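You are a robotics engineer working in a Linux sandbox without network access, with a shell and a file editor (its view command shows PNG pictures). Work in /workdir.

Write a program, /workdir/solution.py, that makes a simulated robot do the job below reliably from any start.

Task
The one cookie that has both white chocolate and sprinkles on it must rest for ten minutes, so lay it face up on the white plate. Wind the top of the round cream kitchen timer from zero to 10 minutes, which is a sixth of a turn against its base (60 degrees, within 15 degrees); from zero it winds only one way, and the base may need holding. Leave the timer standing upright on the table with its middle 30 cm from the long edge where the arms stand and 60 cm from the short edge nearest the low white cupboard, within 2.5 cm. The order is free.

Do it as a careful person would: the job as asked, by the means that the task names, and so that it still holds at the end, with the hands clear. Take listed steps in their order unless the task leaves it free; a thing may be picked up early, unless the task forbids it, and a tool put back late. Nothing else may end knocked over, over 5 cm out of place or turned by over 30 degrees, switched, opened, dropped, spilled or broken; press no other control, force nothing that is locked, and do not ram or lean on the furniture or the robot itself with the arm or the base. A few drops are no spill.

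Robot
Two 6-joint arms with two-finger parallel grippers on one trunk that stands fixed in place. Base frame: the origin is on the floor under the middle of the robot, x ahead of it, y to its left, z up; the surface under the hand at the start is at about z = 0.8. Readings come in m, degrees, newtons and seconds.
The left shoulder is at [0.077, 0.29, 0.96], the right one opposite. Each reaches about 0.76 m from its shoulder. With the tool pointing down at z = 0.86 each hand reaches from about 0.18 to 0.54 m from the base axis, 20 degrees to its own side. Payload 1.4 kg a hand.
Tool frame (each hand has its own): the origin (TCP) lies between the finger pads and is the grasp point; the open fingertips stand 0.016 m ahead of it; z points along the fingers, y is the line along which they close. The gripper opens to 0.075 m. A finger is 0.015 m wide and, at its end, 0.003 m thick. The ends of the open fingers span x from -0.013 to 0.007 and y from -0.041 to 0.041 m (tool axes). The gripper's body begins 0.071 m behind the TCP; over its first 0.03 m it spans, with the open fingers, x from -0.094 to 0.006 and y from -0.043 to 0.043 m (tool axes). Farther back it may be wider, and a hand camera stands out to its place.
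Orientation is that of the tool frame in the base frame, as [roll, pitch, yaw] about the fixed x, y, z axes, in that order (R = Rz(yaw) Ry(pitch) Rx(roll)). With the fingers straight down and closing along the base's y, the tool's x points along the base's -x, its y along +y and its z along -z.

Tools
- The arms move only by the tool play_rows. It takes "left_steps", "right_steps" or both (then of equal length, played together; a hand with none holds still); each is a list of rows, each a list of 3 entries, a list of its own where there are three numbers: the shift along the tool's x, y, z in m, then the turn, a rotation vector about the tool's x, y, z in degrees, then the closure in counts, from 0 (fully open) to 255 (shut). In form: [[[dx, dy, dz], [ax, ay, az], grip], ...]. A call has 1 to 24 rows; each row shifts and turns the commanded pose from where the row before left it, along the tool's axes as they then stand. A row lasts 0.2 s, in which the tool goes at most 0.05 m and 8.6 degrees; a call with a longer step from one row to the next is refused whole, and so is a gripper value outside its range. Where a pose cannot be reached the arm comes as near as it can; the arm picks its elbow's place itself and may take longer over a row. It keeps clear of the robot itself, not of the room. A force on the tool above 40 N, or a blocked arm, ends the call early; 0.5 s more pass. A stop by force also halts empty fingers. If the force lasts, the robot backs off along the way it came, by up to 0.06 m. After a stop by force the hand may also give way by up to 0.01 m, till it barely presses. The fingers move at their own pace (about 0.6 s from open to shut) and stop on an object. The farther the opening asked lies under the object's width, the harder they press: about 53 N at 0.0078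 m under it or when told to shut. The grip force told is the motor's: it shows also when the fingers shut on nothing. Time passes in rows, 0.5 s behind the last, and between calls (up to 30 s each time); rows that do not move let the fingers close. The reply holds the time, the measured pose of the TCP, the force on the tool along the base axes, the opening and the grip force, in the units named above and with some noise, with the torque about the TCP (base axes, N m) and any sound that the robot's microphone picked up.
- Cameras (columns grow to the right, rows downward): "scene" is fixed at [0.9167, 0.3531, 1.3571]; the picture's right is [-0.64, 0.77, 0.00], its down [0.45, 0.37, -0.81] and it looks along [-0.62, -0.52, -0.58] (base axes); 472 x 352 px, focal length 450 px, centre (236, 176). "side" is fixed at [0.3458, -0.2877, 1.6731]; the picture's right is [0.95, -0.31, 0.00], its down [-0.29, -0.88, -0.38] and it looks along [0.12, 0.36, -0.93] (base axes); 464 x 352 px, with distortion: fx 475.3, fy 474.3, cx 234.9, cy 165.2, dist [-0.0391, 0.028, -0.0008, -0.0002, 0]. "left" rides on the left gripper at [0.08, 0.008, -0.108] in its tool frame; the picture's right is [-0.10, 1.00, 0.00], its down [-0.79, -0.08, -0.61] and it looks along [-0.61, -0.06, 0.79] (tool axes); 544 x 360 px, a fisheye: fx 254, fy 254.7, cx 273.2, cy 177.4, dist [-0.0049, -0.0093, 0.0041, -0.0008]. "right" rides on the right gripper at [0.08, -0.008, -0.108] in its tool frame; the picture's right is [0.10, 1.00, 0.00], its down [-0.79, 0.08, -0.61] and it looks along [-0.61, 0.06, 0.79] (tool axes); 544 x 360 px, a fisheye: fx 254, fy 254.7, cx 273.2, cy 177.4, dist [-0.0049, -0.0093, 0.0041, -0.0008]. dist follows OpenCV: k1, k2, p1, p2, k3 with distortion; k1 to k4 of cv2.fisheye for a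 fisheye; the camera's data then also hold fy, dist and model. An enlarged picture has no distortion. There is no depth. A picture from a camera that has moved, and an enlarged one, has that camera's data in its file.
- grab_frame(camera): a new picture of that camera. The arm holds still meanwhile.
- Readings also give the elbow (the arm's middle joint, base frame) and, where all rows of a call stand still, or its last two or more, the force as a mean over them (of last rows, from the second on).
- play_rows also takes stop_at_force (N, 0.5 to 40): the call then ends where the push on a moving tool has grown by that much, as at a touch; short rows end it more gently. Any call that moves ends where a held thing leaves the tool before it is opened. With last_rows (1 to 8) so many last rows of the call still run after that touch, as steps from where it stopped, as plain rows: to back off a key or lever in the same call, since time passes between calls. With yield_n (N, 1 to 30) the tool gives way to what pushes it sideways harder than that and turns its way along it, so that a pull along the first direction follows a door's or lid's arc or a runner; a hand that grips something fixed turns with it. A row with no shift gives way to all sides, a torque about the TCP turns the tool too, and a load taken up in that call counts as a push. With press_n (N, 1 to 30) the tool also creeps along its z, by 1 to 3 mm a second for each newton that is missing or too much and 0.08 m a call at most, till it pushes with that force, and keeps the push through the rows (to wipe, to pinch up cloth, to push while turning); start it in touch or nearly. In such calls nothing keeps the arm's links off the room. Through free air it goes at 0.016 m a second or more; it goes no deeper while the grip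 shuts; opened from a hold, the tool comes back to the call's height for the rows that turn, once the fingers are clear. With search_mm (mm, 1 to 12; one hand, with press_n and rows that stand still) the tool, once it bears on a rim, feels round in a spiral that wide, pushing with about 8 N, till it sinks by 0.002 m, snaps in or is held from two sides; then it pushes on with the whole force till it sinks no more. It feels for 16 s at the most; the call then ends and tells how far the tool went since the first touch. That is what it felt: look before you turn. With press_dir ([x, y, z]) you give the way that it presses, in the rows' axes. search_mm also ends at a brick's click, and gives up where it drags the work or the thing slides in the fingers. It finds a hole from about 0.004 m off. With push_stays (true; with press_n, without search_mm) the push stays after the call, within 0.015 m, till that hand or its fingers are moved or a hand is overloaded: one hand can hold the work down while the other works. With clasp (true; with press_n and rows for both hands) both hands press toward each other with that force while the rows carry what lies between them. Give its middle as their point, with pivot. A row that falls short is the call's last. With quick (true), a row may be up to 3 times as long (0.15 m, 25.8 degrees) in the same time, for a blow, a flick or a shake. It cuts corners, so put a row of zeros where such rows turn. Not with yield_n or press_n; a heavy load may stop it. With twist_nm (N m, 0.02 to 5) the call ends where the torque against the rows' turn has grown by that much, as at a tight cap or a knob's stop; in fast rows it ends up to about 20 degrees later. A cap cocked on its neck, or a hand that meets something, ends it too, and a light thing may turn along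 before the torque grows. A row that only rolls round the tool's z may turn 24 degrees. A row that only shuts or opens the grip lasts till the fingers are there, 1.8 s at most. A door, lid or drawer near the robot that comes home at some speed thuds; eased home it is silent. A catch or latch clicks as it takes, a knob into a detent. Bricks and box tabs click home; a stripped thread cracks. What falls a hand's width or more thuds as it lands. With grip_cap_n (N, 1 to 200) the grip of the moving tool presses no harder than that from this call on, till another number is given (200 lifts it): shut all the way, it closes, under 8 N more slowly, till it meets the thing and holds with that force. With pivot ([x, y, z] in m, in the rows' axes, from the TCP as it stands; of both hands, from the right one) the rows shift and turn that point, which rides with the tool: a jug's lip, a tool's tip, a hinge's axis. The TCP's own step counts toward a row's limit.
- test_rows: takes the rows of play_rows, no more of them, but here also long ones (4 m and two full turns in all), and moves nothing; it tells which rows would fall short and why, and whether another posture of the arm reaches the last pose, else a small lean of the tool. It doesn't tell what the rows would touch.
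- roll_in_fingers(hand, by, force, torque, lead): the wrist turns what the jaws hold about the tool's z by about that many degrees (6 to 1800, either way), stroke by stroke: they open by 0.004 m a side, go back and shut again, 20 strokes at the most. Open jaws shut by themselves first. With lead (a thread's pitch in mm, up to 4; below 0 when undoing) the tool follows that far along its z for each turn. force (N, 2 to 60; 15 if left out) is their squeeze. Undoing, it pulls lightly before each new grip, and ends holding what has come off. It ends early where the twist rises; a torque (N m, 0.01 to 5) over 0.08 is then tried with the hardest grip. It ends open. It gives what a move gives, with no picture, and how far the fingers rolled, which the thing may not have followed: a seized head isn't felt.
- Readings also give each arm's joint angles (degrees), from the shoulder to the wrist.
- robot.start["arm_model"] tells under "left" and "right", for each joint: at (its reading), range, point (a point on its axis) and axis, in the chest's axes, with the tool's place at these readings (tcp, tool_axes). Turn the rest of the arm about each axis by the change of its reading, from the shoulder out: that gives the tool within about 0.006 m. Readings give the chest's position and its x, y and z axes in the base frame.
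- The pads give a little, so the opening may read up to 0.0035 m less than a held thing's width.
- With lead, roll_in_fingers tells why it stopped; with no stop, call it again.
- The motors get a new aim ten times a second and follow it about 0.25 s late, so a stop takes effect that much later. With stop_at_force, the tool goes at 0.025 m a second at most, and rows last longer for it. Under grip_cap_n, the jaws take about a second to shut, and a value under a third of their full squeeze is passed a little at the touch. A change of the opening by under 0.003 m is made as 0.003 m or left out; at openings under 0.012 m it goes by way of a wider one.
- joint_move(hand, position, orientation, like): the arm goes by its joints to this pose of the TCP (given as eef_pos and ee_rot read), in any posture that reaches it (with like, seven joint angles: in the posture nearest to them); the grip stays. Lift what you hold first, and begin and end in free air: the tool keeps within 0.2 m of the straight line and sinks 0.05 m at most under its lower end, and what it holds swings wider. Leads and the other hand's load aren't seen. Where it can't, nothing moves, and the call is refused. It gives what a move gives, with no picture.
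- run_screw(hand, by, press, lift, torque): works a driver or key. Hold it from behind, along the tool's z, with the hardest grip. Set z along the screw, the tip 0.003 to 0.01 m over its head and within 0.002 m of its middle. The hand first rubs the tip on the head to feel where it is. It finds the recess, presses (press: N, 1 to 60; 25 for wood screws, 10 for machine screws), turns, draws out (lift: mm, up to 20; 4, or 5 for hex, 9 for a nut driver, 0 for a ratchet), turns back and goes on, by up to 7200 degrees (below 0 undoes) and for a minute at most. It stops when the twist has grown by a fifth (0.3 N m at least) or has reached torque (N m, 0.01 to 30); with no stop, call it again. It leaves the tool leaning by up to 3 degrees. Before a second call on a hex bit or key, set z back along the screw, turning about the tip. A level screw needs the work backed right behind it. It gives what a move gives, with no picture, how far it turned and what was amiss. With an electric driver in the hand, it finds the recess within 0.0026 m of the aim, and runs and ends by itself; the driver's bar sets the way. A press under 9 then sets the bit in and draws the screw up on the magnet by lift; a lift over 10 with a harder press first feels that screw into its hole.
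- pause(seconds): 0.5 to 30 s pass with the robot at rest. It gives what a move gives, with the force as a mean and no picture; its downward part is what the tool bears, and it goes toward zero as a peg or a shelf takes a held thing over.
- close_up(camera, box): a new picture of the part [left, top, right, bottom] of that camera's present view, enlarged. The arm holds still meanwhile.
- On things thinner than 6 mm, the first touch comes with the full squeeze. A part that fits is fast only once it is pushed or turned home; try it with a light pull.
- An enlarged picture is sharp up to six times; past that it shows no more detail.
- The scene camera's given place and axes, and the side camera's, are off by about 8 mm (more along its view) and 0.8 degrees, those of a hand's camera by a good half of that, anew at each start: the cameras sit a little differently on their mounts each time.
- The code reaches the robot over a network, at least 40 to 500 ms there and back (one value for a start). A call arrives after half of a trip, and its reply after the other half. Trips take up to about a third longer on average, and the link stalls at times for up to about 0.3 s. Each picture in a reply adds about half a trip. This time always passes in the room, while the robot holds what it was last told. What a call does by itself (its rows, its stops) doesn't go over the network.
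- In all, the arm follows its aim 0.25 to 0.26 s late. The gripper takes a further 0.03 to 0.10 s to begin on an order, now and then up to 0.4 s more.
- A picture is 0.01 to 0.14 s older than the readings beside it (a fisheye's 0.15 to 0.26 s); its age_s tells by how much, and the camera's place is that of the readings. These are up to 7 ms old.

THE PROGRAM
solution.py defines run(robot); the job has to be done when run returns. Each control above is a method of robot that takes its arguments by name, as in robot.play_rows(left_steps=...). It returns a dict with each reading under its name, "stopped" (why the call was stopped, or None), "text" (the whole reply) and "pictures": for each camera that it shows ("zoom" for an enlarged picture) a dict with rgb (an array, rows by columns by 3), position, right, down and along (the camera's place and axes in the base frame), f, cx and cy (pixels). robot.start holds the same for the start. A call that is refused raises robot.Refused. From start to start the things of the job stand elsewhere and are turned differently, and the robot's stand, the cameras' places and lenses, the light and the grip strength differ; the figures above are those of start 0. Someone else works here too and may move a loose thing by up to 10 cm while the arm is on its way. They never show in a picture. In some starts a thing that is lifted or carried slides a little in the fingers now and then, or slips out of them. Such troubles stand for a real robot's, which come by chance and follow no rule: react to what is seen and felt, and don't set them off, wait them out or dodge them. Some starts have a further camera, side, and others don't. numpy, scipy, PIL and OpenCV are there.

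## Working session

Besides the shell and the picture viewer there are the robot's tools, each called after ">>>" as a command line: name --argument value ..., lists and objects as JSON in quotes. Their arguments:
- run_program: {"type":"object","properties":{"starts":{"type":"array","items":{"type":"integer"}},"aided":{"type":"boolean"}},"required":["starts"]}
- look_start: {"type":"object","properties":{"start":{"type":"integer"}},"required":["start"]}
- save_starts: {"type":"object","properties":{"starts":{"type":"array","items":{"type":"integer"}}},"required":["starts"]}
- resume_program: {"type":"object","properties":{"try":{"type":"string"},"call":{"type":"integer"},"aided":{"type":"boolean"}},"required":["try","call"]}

Start 0 reads:
time_s: 0.0
left_eef_pos: [0.3122, 0.1184, 0.9915]
left_ee_rot: [-179.6, 0.0, -180.0]
left_wrist_force: [-0.1, -0.2, -0.6]
left_wrist_torque: [0.0, 0.0, -0.01]
left_opening: 0.075
left_finger_force: 0.1
left_joint angles: [31.4, 16.5, 0.0, 83.1, 80.2, 89.7, 31.3]
left_elbow: [0.141, 0.2511, 1.213]
right_eef_pos: [0.3135, -0.1159, 0.9912]
right_ee_rot: [-179.9, 0.4, -179.8]
right_wrist_force: [-1.2, -0.5, -0.5]
right_wrist_torque: [0.01, -0.01, 0.0]
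right_opening: 0.075
right_finger_force: 0.0
right_joint angles: [32.0, 17.1, 0.0, 82.3, 80.4, 90.3, 31.7]
right_elbow: [0.1429, -0.2481, 1.2121]
chest position: [-0.0, 0.0, 0.96]
chest axes: [[1.0, -0.0002, 0.0], [0.0002, 1.0, 0.0], [0.0, 0.0, 1.0]]
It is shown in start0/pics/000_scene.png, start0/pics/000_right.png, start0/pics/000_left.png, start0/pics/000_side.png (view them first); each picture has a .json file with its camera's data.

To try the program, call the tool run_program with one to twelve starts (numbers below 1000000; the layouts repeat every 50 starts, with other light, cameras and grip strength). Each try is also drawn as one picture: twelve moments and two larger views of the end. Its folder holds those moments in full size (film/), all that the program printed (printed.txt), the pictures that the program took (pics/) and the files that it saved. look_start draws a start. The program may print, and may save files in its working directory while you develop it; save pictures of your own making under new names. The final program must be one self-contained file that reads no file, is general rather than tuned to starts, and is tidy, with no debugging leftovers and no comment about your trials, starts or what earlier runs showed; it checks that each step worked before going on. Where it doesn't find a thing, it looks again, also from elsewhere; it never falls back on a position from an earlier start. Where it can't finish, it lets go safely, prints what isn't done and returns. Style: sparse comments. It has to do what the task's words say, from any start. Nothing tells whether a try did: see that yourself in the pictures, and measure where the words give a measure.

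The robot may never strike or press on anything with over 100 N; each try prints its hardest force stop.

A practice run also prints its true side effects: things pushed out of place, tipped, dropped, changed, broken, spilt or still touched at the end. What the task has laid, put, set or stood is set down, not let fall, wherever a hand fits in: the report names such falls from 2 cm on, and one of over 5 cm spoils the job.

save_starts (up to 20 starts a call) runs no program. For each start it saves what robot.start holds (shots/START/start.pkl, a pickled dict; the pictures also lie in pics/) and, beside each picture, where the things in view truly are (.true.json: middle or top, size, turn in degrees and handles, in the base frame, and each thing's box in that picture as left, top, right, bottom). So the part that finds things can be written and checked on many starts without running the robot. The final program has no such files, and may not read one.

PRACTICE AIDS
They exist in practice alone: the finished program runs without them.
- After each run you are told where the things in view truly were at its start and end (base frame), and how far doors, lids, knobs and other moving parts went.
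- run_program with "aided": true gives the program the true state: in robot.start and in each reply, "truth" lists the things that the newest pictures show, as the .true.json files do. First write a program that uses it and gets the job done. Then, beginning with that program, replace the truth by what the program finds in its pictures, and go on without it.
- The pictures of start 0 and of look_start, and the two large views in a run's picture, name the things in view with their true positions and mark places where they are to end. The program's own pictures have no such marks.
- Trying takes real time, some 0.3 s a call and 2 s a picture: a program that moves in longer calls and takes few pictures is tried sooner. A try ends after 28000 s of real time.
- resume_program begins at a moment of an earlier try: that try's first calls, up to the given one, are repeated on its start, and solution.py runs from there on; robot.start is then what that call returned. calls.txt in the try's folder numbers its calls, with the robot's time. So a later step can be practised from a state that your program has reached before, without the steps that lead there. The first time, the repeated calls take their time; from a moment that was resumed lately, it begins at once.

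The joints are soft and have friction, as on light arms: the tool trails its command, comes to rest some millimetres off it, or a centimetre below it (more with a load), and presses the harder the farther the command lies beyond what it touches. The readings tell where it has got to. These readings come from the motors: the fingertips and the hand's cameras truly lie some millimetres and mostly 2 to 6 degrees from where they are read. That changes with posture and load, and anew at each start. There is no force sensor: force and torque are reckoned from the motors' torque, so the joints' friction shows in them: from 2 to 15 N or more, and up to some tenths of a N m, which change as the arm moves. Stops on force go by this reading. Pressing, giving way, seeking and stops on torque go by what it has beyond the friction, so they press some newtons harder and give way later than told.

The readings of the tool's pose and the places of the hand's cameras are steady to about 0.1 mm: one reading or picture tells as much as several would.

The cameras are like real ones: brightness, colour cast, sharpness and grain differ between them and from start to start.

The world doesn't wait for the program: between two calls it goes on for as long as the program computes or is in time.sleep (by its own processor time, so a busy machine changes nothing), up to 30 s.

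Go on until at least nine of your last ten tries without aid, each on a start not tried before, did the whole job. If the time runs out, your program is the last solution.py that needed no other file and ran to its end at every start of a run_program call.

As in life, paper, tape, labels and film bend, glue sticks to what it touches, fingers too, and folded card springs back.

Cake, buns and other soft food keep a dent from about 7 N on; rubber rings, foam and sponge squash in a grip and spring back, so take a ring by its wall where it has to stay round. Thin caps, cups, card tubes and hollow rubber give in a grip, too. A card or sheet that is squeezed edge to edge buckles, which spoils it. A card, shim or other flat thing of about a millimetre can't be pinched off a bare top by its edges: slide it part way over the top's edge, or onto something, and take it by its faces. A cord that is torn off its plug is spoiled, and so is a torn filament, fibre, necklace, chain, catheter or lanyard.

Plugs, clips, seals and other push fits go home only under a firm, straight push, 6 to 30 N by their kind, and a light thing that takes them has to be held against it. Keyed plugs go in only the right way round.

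```bash
cd /workdir; ls -laR . | head -50; cat start0/pics/*.json; nproc; free -g; python3 -V; pip list 2>/dev/null
```

```text
.:
total 16
drwxr-xr-x  4 agent agent 4096 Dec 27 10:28 .
drwxr-xr-x 22 root  root  4096 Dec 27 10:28 ..
drwxr-xr-x  2 agent agent 4096 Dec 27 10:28 pics
drwxr-xr-x  3 agent agent 4096 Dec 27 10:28 start0

./pics:
total 8
drwxr-xr-x 2 agent agent 4096 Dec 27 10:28 .
drwxr-xr-x 4 agent agent 4096 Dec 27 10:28 ..

./start0:
total 12
drwxr-xr-x 3 agent agent 4096 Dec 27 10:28 .
drwxr-xr-x 4 agent agent 4096 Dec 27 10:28 ..
drwxr-xr-x 2 agent agent 4096 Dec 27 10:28 pics

./start0/pics:
total 984
drwxr-xr-x 2 agent agent   4096 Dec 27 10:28 .
drwxr-xr-x 3 agent agent   4096 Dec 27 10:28 ..
-rw-r--r-- 1 agent agent    277 Jan  1  1970 000_left.json
-rw-r--r-- 1 agent agent 252599 Jan  1  1970 000_left.png
-rw-r--r-- 1 agent agent    277 Jan  1  1970 000_right.json
-rw-r--r-- 1 agent agent 244894 Jan  1  1970 000_right.png
-rw-r--r-- 1 agent agent    198 Jan  1  1970 000_scene.json
-rw-r--r-- 1 agent agent 239714 Jan  1  1970 000_scene.png
-rw-r--r-- 1 agent agent    278 Jan  1  1970 000_side.json
-rw-r--r-- 1 agent agent 238433 Jan  1  1970 000_side.png
{"position": [0.2334, 0.127, 1.1002], "right": [0.0982, 0.9952, -0.0072], "down": [0.7863, -0.0732, 0.6136], "along": [0.6101, -0.0659, -0.7896], "f": 254.0, "cx": 273.2, "cy": 177.4, "fy": 254.7, "dist": [-0.0049, -0.0093, 0.0041, -0.0008], "model": "fisheye", "age_s": 0.245}{"position": [0.2327, -0.1242, 1.0984], "right": [-0.1015, 0.9948, -0.0028], "down": [0.782, 0.0815, 0.6179], "along": [0.6149, 0.0605, -0.7863], "f": 254.0, "cx": 273.2, "cy": 177.4, "fy": 254.7, "dist": [-0.0049, -0.0093, 0.0041, -0.0008], "model": "fisheye", "age_s": 0.244}{"position": [0.9167, 0.3531, 1.3571], "right": [-0.6409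, 0.7676, 0.0], "down": [0.4468, 0.3731, -0.8131], "along": [-0.6241, -0.5212, -0.5821], "f": 449.6, "cx": 236.0, "cy": 176.0, "age_s": 0.025}{"position": [0.3458, -0.2877, 1.6731], "right": [0.9506, -0.3104, 0.0], "down": [-0.2874, -0.8802, -0.3778], "along": [0.1173, 0.3591, -0.9259], "f": 475.3, "cx": 234.9, "cy": 165.2, "fy": 474.3, "dist": [-0.0391, 0.028, -0.0008, -0.0002, 0], "model": "radial", "age_s": 0.026}2
               total        used        free      shared  buff/cache   available
Mem:               3           0           3           0           0           3
Swap:              0           0           0
Python 3.13.15
```

View /workdir/start0/pics/000_scene.png

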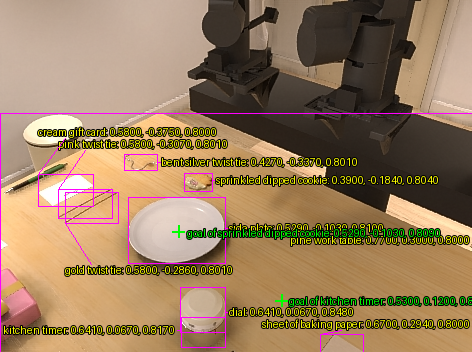

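View /workdir/start0/pics/000_side.png

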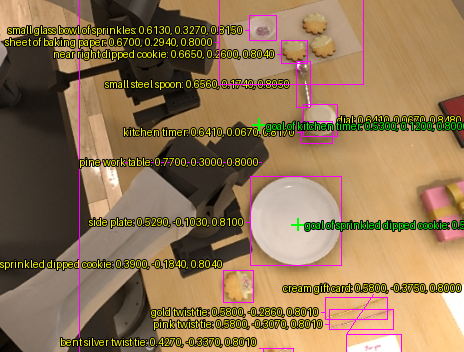

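View /workdir/start0/pics/000_left.png

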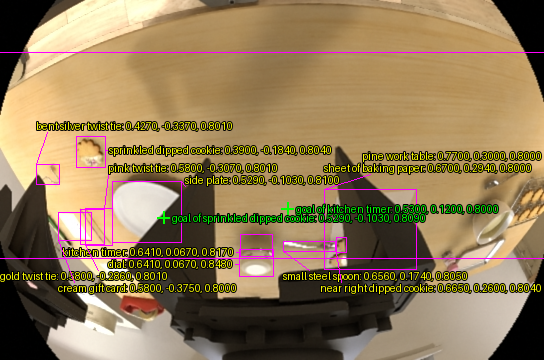

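View /workdir/start0/pics/000_right.png

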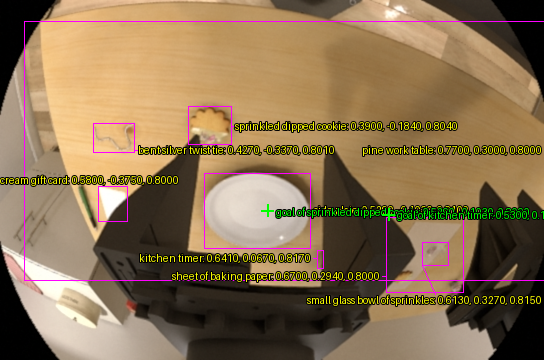

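>>> save_starts --starts '[0,1,2,3,4,5,6,7,8,9,10,11,12,13,14,15,16,17,18,19]'

```text
shots/0: start.pkl, pics/000_scene.true.json, pics/000_right.true.json, pics/000_left.true.json, pics/000_side.true.json
shots/1: start.pkl, pics/000_scene.true.json, pics/000_right.true.json, pics/000_left.true.json, pics/000_side.true.json
shots/2: start.pkl, pics/000_scene.true.json, pics/000_right.true.json, pics/000_left.true.json, pics/000_side.true.json
shots/3: start.pkl, pics/000_scene.true.json, pics/000_right.true.json, pics/000_left.true.json, pics/000_side.true.json
shots/4: start.pkl, pics/000_scene.true.json, pics/000_right.true.json, pics/000_left.true.json, pics/000_side.true.json
shots/5: start.pkl, pics/000_scene.true.json, pics/000_right.true.json, pics/000_left.true.json, pics/000_side.true.json
shots/6: start.pkl, pics/000_scene.true.json, pics/000_right.true.json, pics/000_left.true.json, pics/000_side.true.json
shots/7: start.pkl, pics/000_scene.true.json, pics/000_right.true.json, pics/000_left.true.json, pics/000_side.true.json
shots/8: start.pkl, pics/000_scene.true.json, pics/000_right.true.json, pics/000_left.true.json, pics/000_side.true.json
shots/9: start.pkl, pics/000_scene.true.json, pics/000_right.true.json, pics/000_left.true.json, pics/000_side.true.json
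shots/10: start.pkl, pics/000_scene.true.json, pics/000_right.true.json, pics/000_left.true.json, pics/000_side.true.json
shots/11: start.pkl, pics/000_scene.true.json, pics/000_right.true.json, pics/000_left.true.json, pics/000_side.true.json
shots/12: start.pkl, pics/000_scene.true.json, pics/000_right.true.json, pics/000_left.true.json, pics/000_side.true.json
shots/13: start.pkl, pics/000_scene.true.json, pics/000_right.true.json, pics/000_left.true.json, pics/000_side.true.json
shots/14: start.pkl, pics/000_scene.true.json, pics/000_right.true.json, pics/000_left.true.json, pics/000_side.true.json
shots/15: start.pkl, pics/000_scene.true.json, pics/000_right.true.json, pics/000_left.true.json, pics/000_side.true.json
shots/16: start.pkl, pics/000_scene.true.json, pics/000_right.true.json, pics/000_left.true.json, pics/000_side.true.json
shots/17: start.pkl, pics/000_scene.true.json, pics/000_right.true.json, pics/000_left.true.json, pics/000_side.true.json
shots/18: start.pkl, pics/000_scene.true.json, pics/000_right.true.json, pics/000_left.true.json, pics/000_side.true.json
shots/19: start.pkl, pics/000_scene.true.json, pics/000_right.true.json, pics/000_left.true.json, pics/000_side.true.json
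```

```bash
cd /workdir; ls -R shots/0 shots/1; cat shots/0/pics/000_scene.true.json; echo; python3 -c "
import pickle
d=pickle.load(open('shots/0/start.pkl','rb'))
for k,v in d.items():
    if k=='pictures':
        for c,p in v.items(): print(c,{a:(b if a!='rgb' else b.shape) for a,b in p.items()})
    else: print(k,repr(v))
"
```

```text
shots/0:
pics
start.pkl

shots/0/pics:
000_left.json
000_left.png
000_left.true.json
000_right.json
000_right.png
000_right.true.json
000_scene.json
000_scene.png
000_scene.true.json
000_side.json
000_side.png
000_side.true.json

shots/1:
pics
start.pkl

shots/1/pics:
000_left.json
000_left.png
000_left.true.json
000_right.json
000_right.png
000_right.true.json
000_scene.json
000_scene.png
000_scene.true.json
000_side.json
000_side.png
000_side.true.json
{"time_s": 0.0, "things": [{"name": "sprinkled dipped cookie", "centre": [0.39, -0.184, 0.804], "size": [0.053, 0.055, 0.008], "yaw": -176.0, "tilt": 0, "foot_top_z": [0.8, 0.808], "box": [184, 173, 212, 191]}, {"name": "side plate", "centre": [0.529, -0.103, 0.81], "size": [0.17, 0.167, 0.02], "yaw": -87.0, "tilt": 0, "foot_top_z": [0.8, 0.82], "box": [128, 197, 225, 263]}, {"name": "dial", "centre": [0.641, 0.067, 0.848], "moves": "turns", "axis": [0.0, 0.0, -1.0], "pivot": [0.641, 0.067, 0.839], "now": 0.0, "shut_open": [0.0, 355.0], "box": [180, 287, 225, 332]}, {"name": "kitchen timer", "centre": [0.641, 0.067, 0.817], "size": [0.062, 0.062, 0.034], "yaw": 165.0, "tilt": 0, "foot_top_z": [0.8, 0.834], "box": [181, 317, 225, 347]}, {"name": "pine work table", "top": [0.77, 0.3, 0.8], "size": [1.52, 0.56], "yaw": -90.0, "box": [0, 113, 472, 352]}, {"name": "bent silver twist tie", "centre": [0.427, -0.337, 0.801], "corners": [[0.43, -0.375, 0.801], [0.44, -0.314, 0.801], [0.4, -0.3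, 0.801], [0.41, -0.375, 0.801]], "top_z": 0.801, "box": [124, 154, 157, 170]}, {"name": "gold twist tie", "centre": [0.58, -0.286, 0.801], "corners": [[0.64, -0.286, 0.801], [0.64, -0.286, 0.801], [0.52, -0.285, 0.801], [0.52, -0.285, 0.801]], "top_z": 0.801, "box": [65, 192, 118, 223]}, {"name": "pink twist tie", "centre": [0.58, -0.307, 0.801], "corners": [[0.64, -0.309, 0.801], [0.52, -0.303, 0.801], [0.52, -0.303, 0.801], [0.64, -0.309, 0.801]], "top_z": 0.801, "box": [58, 189, 112, 218]}, {"name": "small steel spoon", "centre": [0.656, 0.174, 0.805], "size": [0.11, 0.024, 0.01], "yaw": -102.0, "tilt": 2, "foot_top_z": [0.8, 0.81]}, {"name": "small glass bowl of sprinkles", "centre": [0.613, 0.327, 0.815], "size": [0.06, 0.059, 0.029], "yaw": -90.0, "tilt": 0, "foot_top_z": [0.8, 0.829]}, {"name": "cream gift card", "centre": [0.58, -0.375, 0.8], "size": [0.09, 0.06, 0.0], "yaw": -4.0, "tilt": 0, "foot_top_z": [0.8, 0.8], "box": [38, 174, 93, 206]}, {"name": "near right dipped cookie", "centre": [0.665, 0.26, 0.804], "size": [0.055, 0.052, 0.008], "yaw": -90.0, "tilt": 0, "foot_top_z": [0.8, 0.808]}, {"name": "sheet of baking paper", "centre": [0.67, 0.294, 0.8], "corners": [[0.813, 0.215, 0.8], [0.812, 0.374, 0.8], [0.527, 0.373, 0.8], [0.528, 0.214, 0.8]], "top_z": 0.8, "own_corners": [[0.527, 0.373, 0.8], [0.528, 0.214, 0.8], [0.813, 0.215, 0.8], [0.812, 0.374, 0.8]], "lies_open": 1.0, "box": [320, 334, 363, 352]}]}
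stopped None
text 'time_s: 0.0\nleft_eef_pos: [0.3122, 0.1184, 0.9915]\nleft_ee_rot: [-179.6, 0.0, -180.0]\nleft_wrist_force: [-0.1, -0.2, -0.6]\nleft_wrist_torque: [0.0, 0.0, -0.01]\nleft_opening: 0.075\nleft_finger_force: 0.1\nleft_joint angles: [31.4, 16.5, 0.0, 83.1, 80.2, 89.7, 31.3]\nleft_elbow: [0.141, 0.2511, 1.213]\nright_eef_pos: [0.3135, -0.1159, 0.9912]\nright_ee_rot: [-179.9, 0.4, -179.8]\nright_wrist_force: [-1.2, -0.5, -0.5]\nright_wrist_torque: [0.01, -0.01, 0.0]\nright_opening: 0.075\nright_finger_force: 0.0\nright_joint angles: [32.0, 17.1, 0.0, 82.3, 80.4, 90.3, 31.7]\nright_elbow: [0.1429, -0.2481, 1.2121]\nchest position: [-0.0, 0.0, 0.96]\nchest axes: [[1.0, -0.0002, 0.0], [0.0002, 1.0, 0.0], [0.0, 0.0, 1.0]]'
time_s 0.0
left_eef_pos [0.3122, 0.1184, 0.9915]
left_ee_rot [-179.6, 0.0, -180.0]
left_wrist_force [-0.1, -0.2, -0.6]
left_wrist_torque [0.0, 0.0, -0.01]
left_opening 0.075
left_finger_force 0.1
left_joint angles [31.4, 16.5, 0.0, 83.1, 80.2, 89.7, 31.3]
left_elbow [0.141, 0.2511, 1.213]
right_eef_pos [0.3135, -0.1159, 0.9912]
right_ee_rot [-179.9, 0.4, -179.8]
right_wrist_force [-1.2, -0.5, -0.5]
right_wrist_torque [0.01, -0.01, 0.0]
right_opening 0.075
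right_finger_force 0.0
right_joint angles [32.0, 17.1, 0.0, 82.3, 80.4, 90.3, 31.7]
right_elbow [0.1429, -0.2481, 1.2121]
chest position [-0.0, 0.0, 0.96]
chest axes [[1.0, -0.0002, 0.0], [0.0002, 1.0, 0.0], [0.0, 0.0, 1.0]]
scene {'position': array([0.9167, 0.3531, 1.3571]), 'right': array([-0.6409,  0.7676,  0.    ]), 'down': array([ 0.4468,  0.3731, -0.8131]), 'along': array([-0.6241, -0.5212, -0.5821]), 'f': 449.6, 'cx': 236.0, 'cy': 176.0, 'age_s': 0.025, 'rgb': (352, 472, 3)}
right {'position': array([ 0.2327, -0.1242,  1.0984]), 'right': array([-0.1015,  0.9948, -0.0028]), 'down': array([0.782 , 0.0815, 0.6179]), 'along': array([ 0.6149,  0.0605, -0.7863]), 'f': 254.0, 'cx': 273.2, 'cy': 177.4, 'fy': 254.7, 'dist': array([-0.0049, -0.0093,  0.0041, -0.0008]), 'model': 'fisheye', 'age_s': 0.244, 'rgb': (360, 544, 3)}
left {'position': array([0.2334, 0.127 , 1.1002]), 'right': array([ 0.0982,  0.9952, -0.0072]), 'down': array([ 0.7863, -0.0732,  0.6136]), 'along': array([ 0.6101, -0.0659, -0.7896]), 'f': 254.0, 'cx': 273.2, 'cy': 177.4, 'fy': 254.7, 'dist': array([-0.0049, -0.0093,  0.0041, -0.0008]), 'model': 'fisheye', 'age_s': 0.245, 'rgb': (360, 544, 3)}
side {'position': array([ 0.3458, -0.2877,  1.6731]), 'right': array([ 0.9506, -0.3104,  0.    ]), 'down': array([-0.2874, -0.8802, -0.3778]), 'along': array([ 0.1173,  0.3591, -0.9259]), 'f': 475.3, 'cx': 234.9, 'cy': 165.2, 'fy': 474.3, 'dist': array([-0.0391,  0.028 , -0.0008, -0.0002,  0.    ]), 'model': 'radial', 'age_s': 0.026, 'rgb': (352, 464, 3)}
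arm_model {'left': {'at': [31.37, 16.47, 0.0, 83.05, 80.22, 89.67, 31.35], 'range': [[-148.0, 173.0], [-88.0, 118.0], [0.0, 0.0], [2.0, 175.0], [-88.0, 88.0], [2.0, 178.0], [-118.0, 118.0]], 'point': [[0.06, 0.3, -0.0409], [0.0771, 0.2896, 0.0], [0.0771, 0.2896, 0.0], [0.141, 0.2506, 0.2532], [0.3558, 0.1197, 0.2718], [0.3898, 0.099, 0.198], [0.3561, 0.1193, 0.1625]], 'axis': [[0.0, 0.0, -1.0], [0.5205, 0.8539, 0.0], [0.0, 0.0, 0.0], [0.5205, 0.8539, 0.0], [0.5205, 0.8539, 0.0], [0.8538, -0.5205, 0.0045], [-0.0008, 0.0073, 1.0]], 'slides': [False, False, False, False, False, False, False], 'tcp': [0.3122, 0.1183, 0.0315], 'tool_axes': [[-1.0, 0.0004, -0.0008], [0.0004, 1.0, -0.0073], [0.0008, -0.0073, -1.0]]}, 'right': {'at': [31.95, 17.06, 0.0, 82.28, 80.38, 90.32, 31.69], 'range': [[-148.0, 173.0], [-88.0, 118.0], [0.0, 0.0], [2.0, 175.0], [-88.0, 88.0], [2.0, 178.0], [-118.0, 118.0]], 'point': [[0.06, -0.3, -0.0409], [0.077, -0.2894, 0.0], [0.077, -0.2894, 0.0], [0.1427, -0.2484, 0.2524], [0.3561, -0.1153, 0.2718], [0.3899, -0.0943, 0.198], [0.3566, -0.1152, 0.1625]], 'axis': [[0.0, 0.0, 1.0], [-0.5292, 0.8485, 0.0], [0.0, 0.0, 0.0], [-0.5292, 0.8485, 0.0], [-0.5292, 0.8485, 0.0], [-0.8485, -0.5292, -0.0048], [0.007, -0.0022, -1.0]], 'slides': [False, False, False, False, False, False, False], 'tcp': [0.3136, -0.1157, 0.0312], 'tool_axes': [[-1.0, -0.0045, -0.007], [-0.0045, 1.0, -0.0023], [0.007, -0.0022, -1.0]]}}
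```

>>> save_starts --starts '[20,21,22,23,24,25,26,27,28,29,30,31,32,33,34,35,36,37,38,39]'

```text
shots/20: start.pkl, pics/000_scene.true.json, pics/000_right.true.json, pics/000_left.true.json, pics/000_side.true.json
shots/21: start.pkl, pics/000_scene.true.json, pics/000_right.true.json, pics/000_left.true.json, pics/000_side.true.json
shots/22: start.pkl, pics/000_scene.true.json, pics/000_right.true.json, pics/000_left.true.json, pics/000_side.true.json
shots/23: start.pkl, pics/000_scene.true.json, pics/000_right.true.json, pics/000_left.true.json, pics/000_side.true.json
shots/24: start.pkl, pics/000_scene.true.json, pics/000_right.true.json, pics/000_left.true.json, pics/000_side.true.json
shots/25: start.pkl, pics/000_scene.true.json, pics/000_right.true.json, pics/000_left.true.json, pics/000_side.true.json
shots/26: start.pkl, pics/000_scene.true.json, pics/000_right.true.json, pics/000_left.true.json, pics/000_side.true.json
shots/27: start.pkl, pics/000_scene.true.json, pics/000_right.true.json, pics/000_left.true.json, pics/000_side.true.json
shots/28: start.pkl, pics/000_scene.true.json, pics/000_right.true.json, pics/000_left.true.json, pics/000_side.true.json
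shots/29: start.pkl, pics/000_scene.true.json, pics/000_right.true.json, pics/000_left.true.json, pics/000_side.true.json
shots/30: start.pkl, pics/000_scene.true.json, pics/000_right.true.json, pics/000_left.true.json, pics/000_side.true.json
shots/31: start.pkl, pics/000_scene.true.json, pics/000_right.true.json, pics/000_left.true.json, pics/000_side.true.json
shots/32: start.pkl, pics/000_scene.true.json, pics/000_right.true.json, pics/000_left.true.json, pics/000_side.true.json
shots/33: start.pkl, pics/000_scene.true.json, pics/000_right.true.json, pics/000_left.true.json, pics/000_side.true.json
shots/34: start.pkl, pics/000_scene.true.json, pics/000_right.true.json, pics/000_left.true.json, pics/000_side.true.json
shots/35: start.pkl, pics/000_scene.true.json, pics/000_right.true.json, pics/000_left.true.json, pics/000_side.true.json
shots/36: start.pkl, pics/000_scene.true.json, pics/000_right.true.json, pics/000_left.true.json, pics/000_side.true.json
shots/37: start.pkl, pics/000_scene.true.json, pics/000_right.true.json, pics/000_left.true.json, pics/000_side.true.json
shots/38: start.pkl, pics/000_scene.true.json, pics/000_right.true.json, pics/000_left.true.json, pics/000_side.true.json
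shots/39: start.pkl, pics/000_scene.true.json, pics/000_right.true.json, pics/000_left.true.json, pics/000_side.true.json
```

```bash
cd /workdir; mkdir -p dev view; cat > dev/mont.py <<'E'
import pickle,sys,cv2,numpy as np
def load(s): return pickle.load(open(f'/workdir/shots/{s}/start.pkl','rb'))
def mont(ims,cols,W=None,H=None):
    W=W or max(i.shape[1] for i in ims);H=H or max(i.shape[0] for i in ims)
    rows=(len(ims)+cols-1)//cols
    o=np.zeros((rows*H,cols*W,3),np.uint8)
    for k,i in enumerate(ims):
        r,c=divmod(k,cols); i=i[:H,:W]; o[r*H:r*H+i.shape[0],c*W:c*W+i.shape[1]]=i
    return o
def lab(i,t):
    i=np.ascontiguousarray(i).copy();cv2.putText(i,str(t),(4,16),0,.55,(0,0,0),3);cv2.putText(i,str(t),(4,16),0,.55,(0,255,0),1);return i
def save(p,i): cv2.imwrite(p,i[...,::-1])
if __name__=='__main__':
    cam=sys.argv[1];a,b=int(sys.argv[2]),int(sys.argv[3])
    ims=[lab(load(s)['pictures'][cam]['rgb'],s) for s in range(a,b) if cam in load(s)['pictures']]
    save(f'/workdir/view/m_{cam}_{a}.png',mont(ims,4))
E
python3 dev/mont.py scene 0 12; python3 dev/mont.py side 0 12; python3 dev/mont.py left 0 12;python3 dev/mont.py right 0 12
```

```text
(no output)
```

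View /workdir/view/m_scene_0.png

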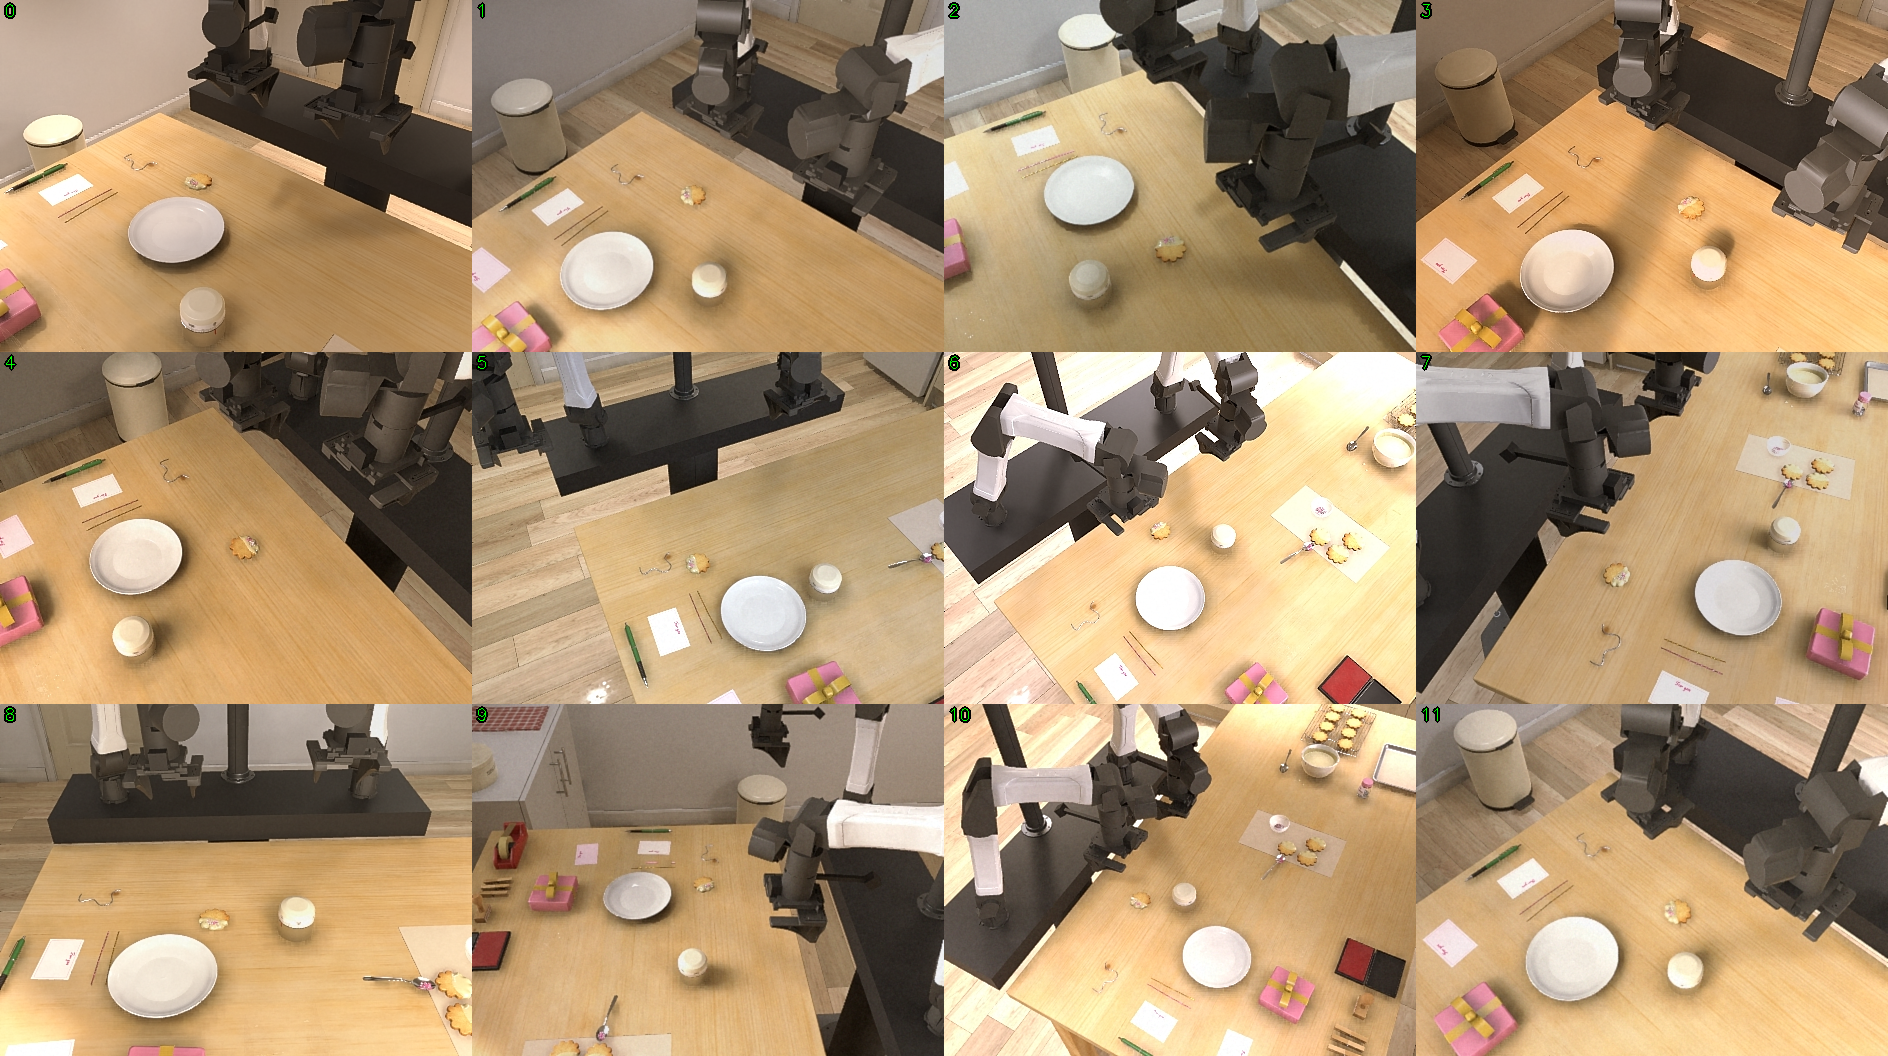

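View /workdir/view/m_side_0.png

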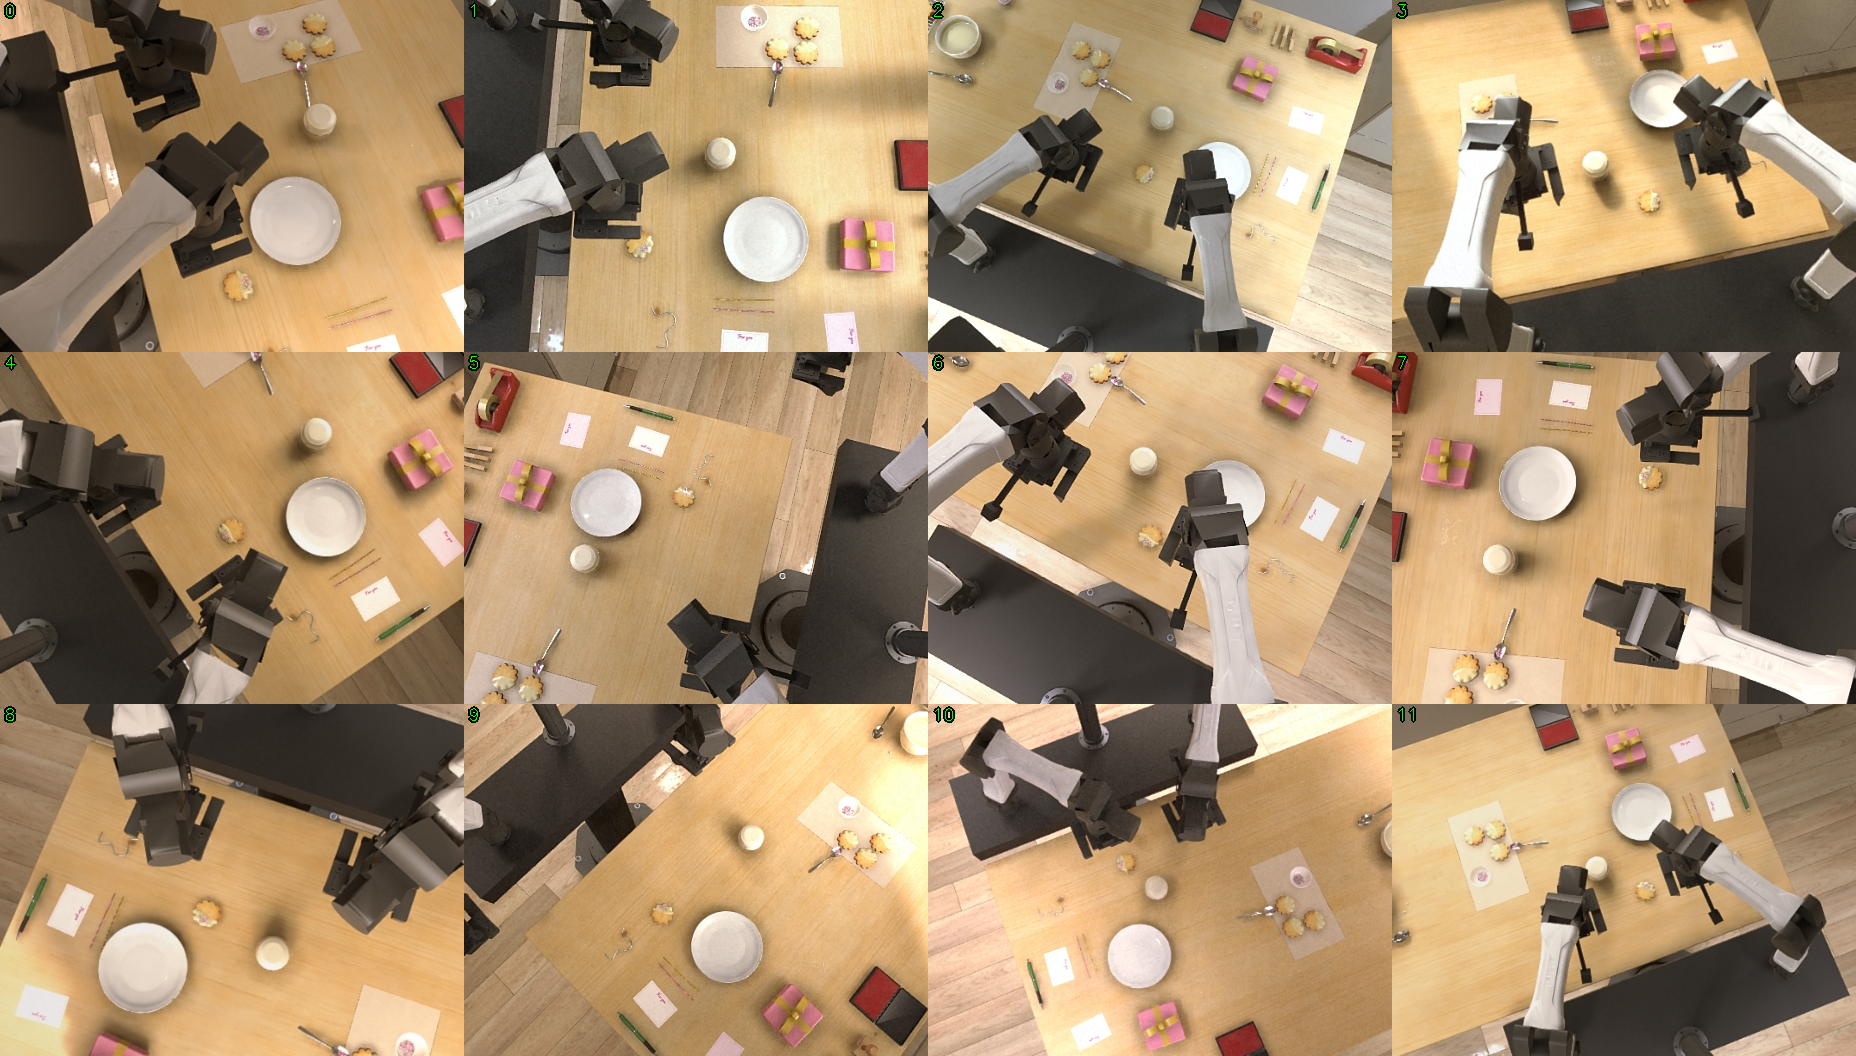

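```bash
cd /workdir; cat > dev/truth.py <<'E'
import json,glob,os,sys
def truth(s):
    T={}
    for f in glob.glob(f'/workdir/shots/{s}/pics/*.true.json'):
        cam=f.split('_')[-1].split('.')[0]
        for t in json.load(open(f))['things']:
            e=T.setdefault(t['name'],dict(t,boxes={}))
            if 'box' in t: e['boxes'][cam]=t['box']
    return T
if __name__=='__main__':
  import collections
  C=collections.Counter()
  for s in range(50):
    if not os.path.exists(f'shots/{s}'): continue
    T=truth(s); C.update(T.keys())
    g=lambda n:T[n].get('centre',T[n].get('top')) if n in T else None
    print(s,'side' if os.path.exists(f'shots/{s}/pics/000_side.png') else '    ','ck',g('sprinkled dipped cookie'),T.get('sprinkled dipped cookie',{}).get('size'),'pl',g('side plate'),T.get('side plate',{}).get('size'),'tm',g('kitchen timer'),T.get('kitchen timer',{}).get('size'),g('dial') and g('dial')[2],'tb',g('pine work table'),T['pine work table']['size'],T['pine work table']['yaw'])
  print(C)
E
python3 dev/truth.py
```

```text
0 side ck [0.39, -0.184, 0.804] [0.053, 0.055, 0.008] pl [0.529, -0.103, 0.81] [0.17, 0.167, 0.02] tm [0.641, 0.067, 0.817] [0.062, 0.062, 0.034] 0.848 tb [0.77, 0.3, 0.8] [1.52, 0.56] -90.0
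1 side ck [0.372, -0.178, 0.804] [0.053, 0.055, 0.008] pl [0.624, -0.167, 0.81] [0.17, 0.167, 0.02] tm [0.533, 0.002, 0.817] [0.062, 0.062, 0.034] 0.848 tb [0.77, 0.3, 0.8] [1.52, 0.56] -90.0
2 side ck [0.415, 0.008, 0.804] [0.053, 0.055, 0.008] pl [0.487, -0.178, 0.81] [0.17, 0.167, 0.02] tm [0.566, 0.016, 0.817] [0.062, 0.062, 0.034] 0.848 tb [0.72, 0.3, 0.8] [1.52, 0.56] -90.0
3 side ck [0.336, -0.017, 0.804] [0.053, 0.055, 0.008] pl [0.599, -0.107, 0.81] [0.17, 0.167, 0.02] tm [0.442, 0.095, 0.817] [0.062, 0.062, 0.034] 0.848 tb [0.72, 0.35, 0.8] [1.52, 0.56] -90.0Traceback (most recent call last):
  File "/workdir/dev/truth.py", line 17, in <module>
    print(s,'side' if os.path.exists(f'shots/{s}/pics/000_side.png') else '    ','ck',g('sprinkled dipped cookie'),T.get('sprinkled dipped cookie',{}).get('size'),'pl',g('side plate'),T.get('side plate',{}).get('size'),'tm',g('kitchen timer'),T.get('kitchen timer',{}).get('size'),g('dial') and g('dial')[2],'tb',g('pine work table'),T['pine work table']['size'],T['pine work table']['yaw'])
                                                                                                                                                                                                                                                                                                                                              ~^^^^^^^^^^^^^^^^^^^
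KeyError: 'pine work table'
```

```bash
cd /workdir; cat > dev/truth.py <<'E'
import json,glob,os,sys
def truth(s):
    T={}
    for f in glob.glob(f'/workdir/shots/{s}/pics/*.true.json'):
        cam=f.split('_')[-1].split('.')[0]
        for t in json.load(open(f))['things']:
            e=T.setdefault(t['name'],dict(t,boxes={}))
            if 'box' in t: e['boxes'][cam]=t['box']
    return T
if __name__=='__main__':
  import collections,pickle
  C=collections.Counter()
  for s in range(50):
    if not os.path.exists(f'shots/{s}'): continue
    T=truth(s); C.update(T.keys())
    d=pickle.load(open(f'shots/{s}/start.pkl','rb'))
    g=lambda n:T[n].get('centre',T[n].get('top')) if n in T else None
    tb=[(k,v['top'],v['size'],v['yaw']) for k,v in T.items() if 'top' in v]
    print(s,'S' if 'side' in d['pictures'] else '-','ck',g('sprinkled dipped cookie')[:2],'pl',g('side plate')[:2],'tm',g('kitchen timer')[:2],'card',g('cream gift card'),tb, d['chest position'])
  print(C)
E
python3 dev/truth.py
```

```text
0 S ck [0.39, -0.184] pl [0.529, -0.103] tm [0.641, 0.067] card [0.58, -0.375, 0.8] [('pine work table', [0.77, 0.3, 0.8], [1.52, 0.56], -90.0)] [-0.0, 0.0, 0.96]
1 S ck [0.372, -0.178] pl [0.624, -0.167] tm [0.533, 0.002] card [0.58, -0.375, 0.8] [('pine work table', [0.77, 0.3, 0.8], [1.52, 0.56], -90.0)] [-0.0001, -0.0001, 0.9601]
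2 S ck [0.415, 0.008] pl [0.487, -0.178] tm [0.566, 0.016] card [0.53, -0.375, 0.8] [('pine work table', [0.72, 0.3, 0.8], [1.52, 0.56], -90.0)] [-0.0002, -0.0001, 0.9599]
3 S ck [0.336, -0.017] pl [0.599, -0.107] tm [0.442, 0.095] card [0.53, -0.325, 0.8] [('pine work table', [0.72, 0.35, 0.8], [1.52, 0.56], -90.0)] [-0.0002, -0.0001, 0.9598]
4 S ck [0.402, -0.034] pl [0.586, -0.118] tm [0.663, 0.039] card [0.58, -0.325, 0.8] [] [-0.0, -0.0002, 0.96]
5 S ck [0.506, -0.206] pl [0.68, -0.14] tm [0.679, 0.004] card None [('pine work table', [0.82, 0.35, 0.8], [1.52, 0.56], -90.0)] [-0.0, 0.0, 0.96]
6 S ck [0.36, 0.008] pl [0.526, -0.109] tm [0.502, 0.099] card [0.58, -0.325, 0.8] [('pine work table', [0.77, 0.35, 0.8], [1.52, 0.56], -90.0)] [-0.0, 0.0001, 0.9599]
7 S ck [0.378, -0.089] pl [0.625, -0.053] tm [0.679, 0.124] card [0.58, -0.275, 0.8] [('pine work table', [0.77, 0.4, 0.8], [1.52, 0.56], -90.0)] [-0.0, 0.0, 0.96]
8 S ck [0.446, -0.066] pl [0.585, -0.145] tm [0.48, 0.078] card [0.53, -0.325, 0.8] [('pine work table', [0.72, 0.35, 0.8], [1.52, 0.56], -90.0)] [-0.0001, 0.0001, 0.9601]
9 S ck [0.493, -0.162] pl [0.664, -0.114] tm [0.53, 0.126] card [0.63, -0.325, 0.8] [('pine work table', [0.82, 0.35, 0.8], [1.52, 0.56], -90.0)] [0.0001, 0.0002, 0.96]
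10 S ck [0.33, -0.052] pl [0.588, -0.115] tm [0.439, -0.004] card [0.53, -0.325, 0.8] [('pine work table', [0.72, 0.35, 0.8], [1.52, 0.56], -90.0)] [0.0001, 0.0, 0.9598]
11 S ck [0.368, -0.036] pl [0.582, -0.106] tm [0.467, 0.068] card [0.53, -0.325, 0.8] [('pine work table', [0.72, 0.35, 0.8], [1.52, 0.56], -90.0)] [0.0, 0.0001, 0.9601]
12 S ck [0.424, -0.104] pl [0.695, -0.188] tm [0.568, 0.002] card [0.63, -0.375, 0.8] [('pine work table', [0.82, 0.3, 0.8], [1.52, 0.56], -90.0)] [0.0001, -0.0, 0.96]
13 S ck [0.513, -0.054] pl [0.659, -0.156] tm [0.562, 0.053] card [0.58, -0.375, 0.8] [('pine work table', [0.77, 0.3, 0.8], [1.52, 0.56], -90.0)] [-0.0, 0.0, 0.96]
14 S ck [0.421, 0.056] pl [0.605, 0.003] tm [0.726, 0.143] card None [('pine work table', [0.82, 0.4, 0.8], [1.52, 0.56], -90.0)] [0.0001, -0.0001, 0.9601]
15 S ck [0.452, 0.041] pl [0.621, -0.141] tm [0.55, 0.033] card [0.63, -0.325, 0.8] [('pine work table', [0.82, 0.35, 0.8], [1.52, 0.56], -90.0)] [0.0001, -0.0, 0.96]
16 S ck [0.403, -0.199] pl [0.623, -0.118] tm [0.528, 0.02] card [0.58, -0.375, 0.8] [('pine work table', [0.77, 0.3, 0.8], [1.52, 0.56], -90.0)] [0.0001, 0.0001, 0.96]
17 S ck [0.336, 0.053] pl [0.585, -0.065] tm [0.627, 0.097] card [0.53, -0.275, 0.8] [('pine work table', [0.72, 0.4, 0.8], [1.52, 0.56], -90.0)] [-0.0, -0.0, 0.9599]
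18 S ck [0.37, -0.018] pl [0.597, -0.162] tm [0.663, 0.017] card None [('pine work table', [0.77, 0.3, 0.8], [1.52, 0.56], -90.0)] [0.0002, -0.0, 0.96]
19 S ck [0.326, -0.095] pl [0.544, -0.16] tm [0.624, 0.043] card [0.53, -0.375, 0.8] [('pine work table', [0.72, 0.3, 0.8], [1.52, 0.56], -90.0)] [-0.0, -0.0, 0.96]
20 S ck [0.312, -0.03] pl [0.595, -0.139] tm [0.451, 0.07] card [0.53, -0.325, 0.8] [('pine work table', [0.72, 0.35, 0.8], [1.52, 0.56], -90.0)] [-0.0, -0.0003, 0.96]
21 S ck [0.399, -0.014] pl [0.588, -0.136] tm [0.525, 0.035] card [0.58, -0.375, 0.8] [('pine work table', [0.77, 0.3, 0.8], [1.52, 0.56], -90.0)] [-0.0001, -0.0001, 0.96]
22 S ck [0.476, -0.036] pl [0.68, -0.14] tm [0.639, 0.018] card [0.63, -0.325, 0.8] [('pine work table', [0.82, 0.35, 0.8], [1.52, 0.56], -90.0)] [-0.0002, 0.0001, 0.96]
23 S ck [0.495, -0.137] pl [0.653, -0.106] tm [0.493, 0.106] card [0.58, -0.325, 0.8] [('pine work table', [0.77, 0.35, 0.8], [1.52, 0.56], -90.0)] [0.0, 0.0001, 0.9599]
24 S ck [0.402, 0.049] pl [0.573, -0.037] tm [0.552, 0.128] card [0.53, -0.275, 0.8] [] [-0.0001, -0.0002, 0.96]
25 S ck [0.418, -0.081] pl [0.661, -0.129] tm [0.574, 0.025] card [0.63, -0.325, 0.8] [('pine work table', [0.82, 0.35, 0.8], [1.52, 0.56], -90.0)] [0.0001, 0.0, 0.9599]
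26 S ck [0.48, -0.165] pl [0.689, -0.172] tm [0.583, -0.006] card [0.63, -0.375, 0.8] [('pine work table', [0.82, 0.3, 0.8], [1.52, 0.56], -90.0)] [0.0, 0.0002, 0.9598]
27 S ck [0.397, -0.145] pl [0.696, -0.158] tm [0.605, -0.019] card None [('pine work table', [0.82, 0.3, 0.8], [1.52, 0.56], -90.0)] [-0.0001, 0.0, 0.9601]
28 S ck [0.403, 0.0] pl [0.632, -0.102] tm [0.486, -0.016] card [0.58, -0.325, 0.8] [('pine work table', [0.77, 0.35, 0.8], [1.52, 0.56], -90.0)] [0.0001, 0.0001, 0.9599]
29 S ck [0.407, 0.068] pl [0.61, -0.059] tm [0.68, 0.107] card [0.58, -0.275, 0.8] [('pine work table', [0.77, 0.4, 0.8], [1.52, 0.56], -90.0)] [0.0, 0.0, 0.96]
30 S ck [0.42, -0.071] pl [0.579, -0.065] tm [0.436, 0.1] card [0.53, -0.275, 0.8] [('pine work table', [0.72, 0.4, 0.8], [1.52, 0.56], -90.0)] [0.0, -0.0002, 0.9602]
31 S ck [0.413, -0.058] pl [0.582, -0.076] tm [0.439, 0.031] card [0.53, -0.325, 0.8] [('pine work table', [0.72, 0.35, 0.8], [1.52, 0.56], -90.0)] [-0.0001, -0.0001, 0.9601]
32 S ck [0.365, -0.072] pl [0.639, -0.064] tm [0.526, 0.095] card [0.58, -0.325, 0.8] [('pine work table', [0.77, 0.35, 0.8], [1.52, 0.56], -90.0)] [-0.0, -0.0001, 0.9601]
33 S ck [0.353, -0.083] pl [0.607, -0.074] tm [0.555, 0.085] card [0.58, -0.275, 0.8] [('pine work table', [0.77, 0.4, 0.8], [1.52, 0.56], -90.0)] [-0.0001, 0.0001, 0.9601]
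34 S ck [0.449, -0.095] pl [0.644, -0.111] tm [0.659, 0.091] card [0.58, -0.325, 0.8] [('pine work table', [0.77, 0.35, 0.8], [1.52, 0.56], -90.0)] [-0.0001, 0.0001, 0.96]
35 S ck [0.396, -0.161] pl [0.557, -0.13] tm [0.436, 0.063] card [0.53, -0.375, 0.8] [('pine work table', [0.72, 0.3, 0.8], [1.52, 0.56], -90.0)] [-0.0001, 0.0003, 0.96]
36 S ck [0.315, -0.122] pl [0.61, -0.062] tm [0.439, 0.013] card [0.53, -0.325, 0.8] [('pine work table', [0.72, 0.35, 0.8], [1.52, 0.56], -90.0)] [0.0003, 0.0, 0.9599]
37 S ck [0.39, 0.012] pl [0.594, -0.085] tm [0.584, 0.126] card [0.58, -0.325, 0.8] [('pine work table', [0.77, 0.35, 0.8], [1.52, 0.56], -90.0)] [0.0, -0.0001, 0.9601]
38 S ck [0.427, -0.117] pl [0.68, -0.131] tm [0.568, 0.06] card [0.63, -0.325, 0.8] [('pine work table', [0.82, 0.35, 0.8], [1.52, 0.56], -90.0)] [-0.0001, 0.0001, 0.9599]
39 S ck [0.545, -0.157] pl [0.68, -0.14] tm [0.604, 0.017] card [0.63, -0.325, 0.8] [('pine work table', [0.82, 0.35, 0.8], [1.52, 0.56], -90.0)] [0.0, 0.0, 0.9601]
Counter({'sprinkled dipped cookie': 40, 'side plate': 40, 'dial': 40, 'kitchen timer': 40, 'bent silver twist tie': 40, 'pine work table': 38, 'cream gift card': 36, 'pink twist tie': 35, 'gold twist tie': 34, 'small steel spoon': 29, 'small glass bowl of sprinkles': 27, 'pen': 25, 'near right dipped cookie': 23, 'sheet of baking paper': 21, 'far right dipped cookie': 7, 'far left dipped cookie': 1, 'pink gift card': 1})
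```

```bash
cd /workdir; cat > solution.py <<'E'
import numpy as np, json
def run(robot):
    print(robot.start.keys())
    T={t['name']:t for t in robot.start['truth']} if isinstance(robot.start['truth'],list) else robot.start['truth']
    print(json.dumps(robot.start['truth'])[:1500])
    for cam,box in (('scene',[165,275,245,350]),('scene',[170,160,230,205]),('side',[285,90,355,150]),('side',[210,260,270,310]),('scene',[180,0,420,180]),('right',[170,90,250,160])):
        r=robot.close_up(camera=cam,box=box)
        print(r['text'][-400:]); print({k:(v if k!='rgb' else v.shape) for k,v in r['pictures']['zoom'].items()})
    r=robot.play_rows(left_steps=[[[0,0,-0.03],[0,0,0],0]]*3)
    print(r['text']); print(r.keys(), r['pictures'].keys())
    r=robot.test_rows(left_steps=[[[-0.5,0,0.2],[0,0,0],0]])
    print(r)
    print([a for a in dir(robot) if not a.startswith('_')])
E
```

```text
(no output)
```

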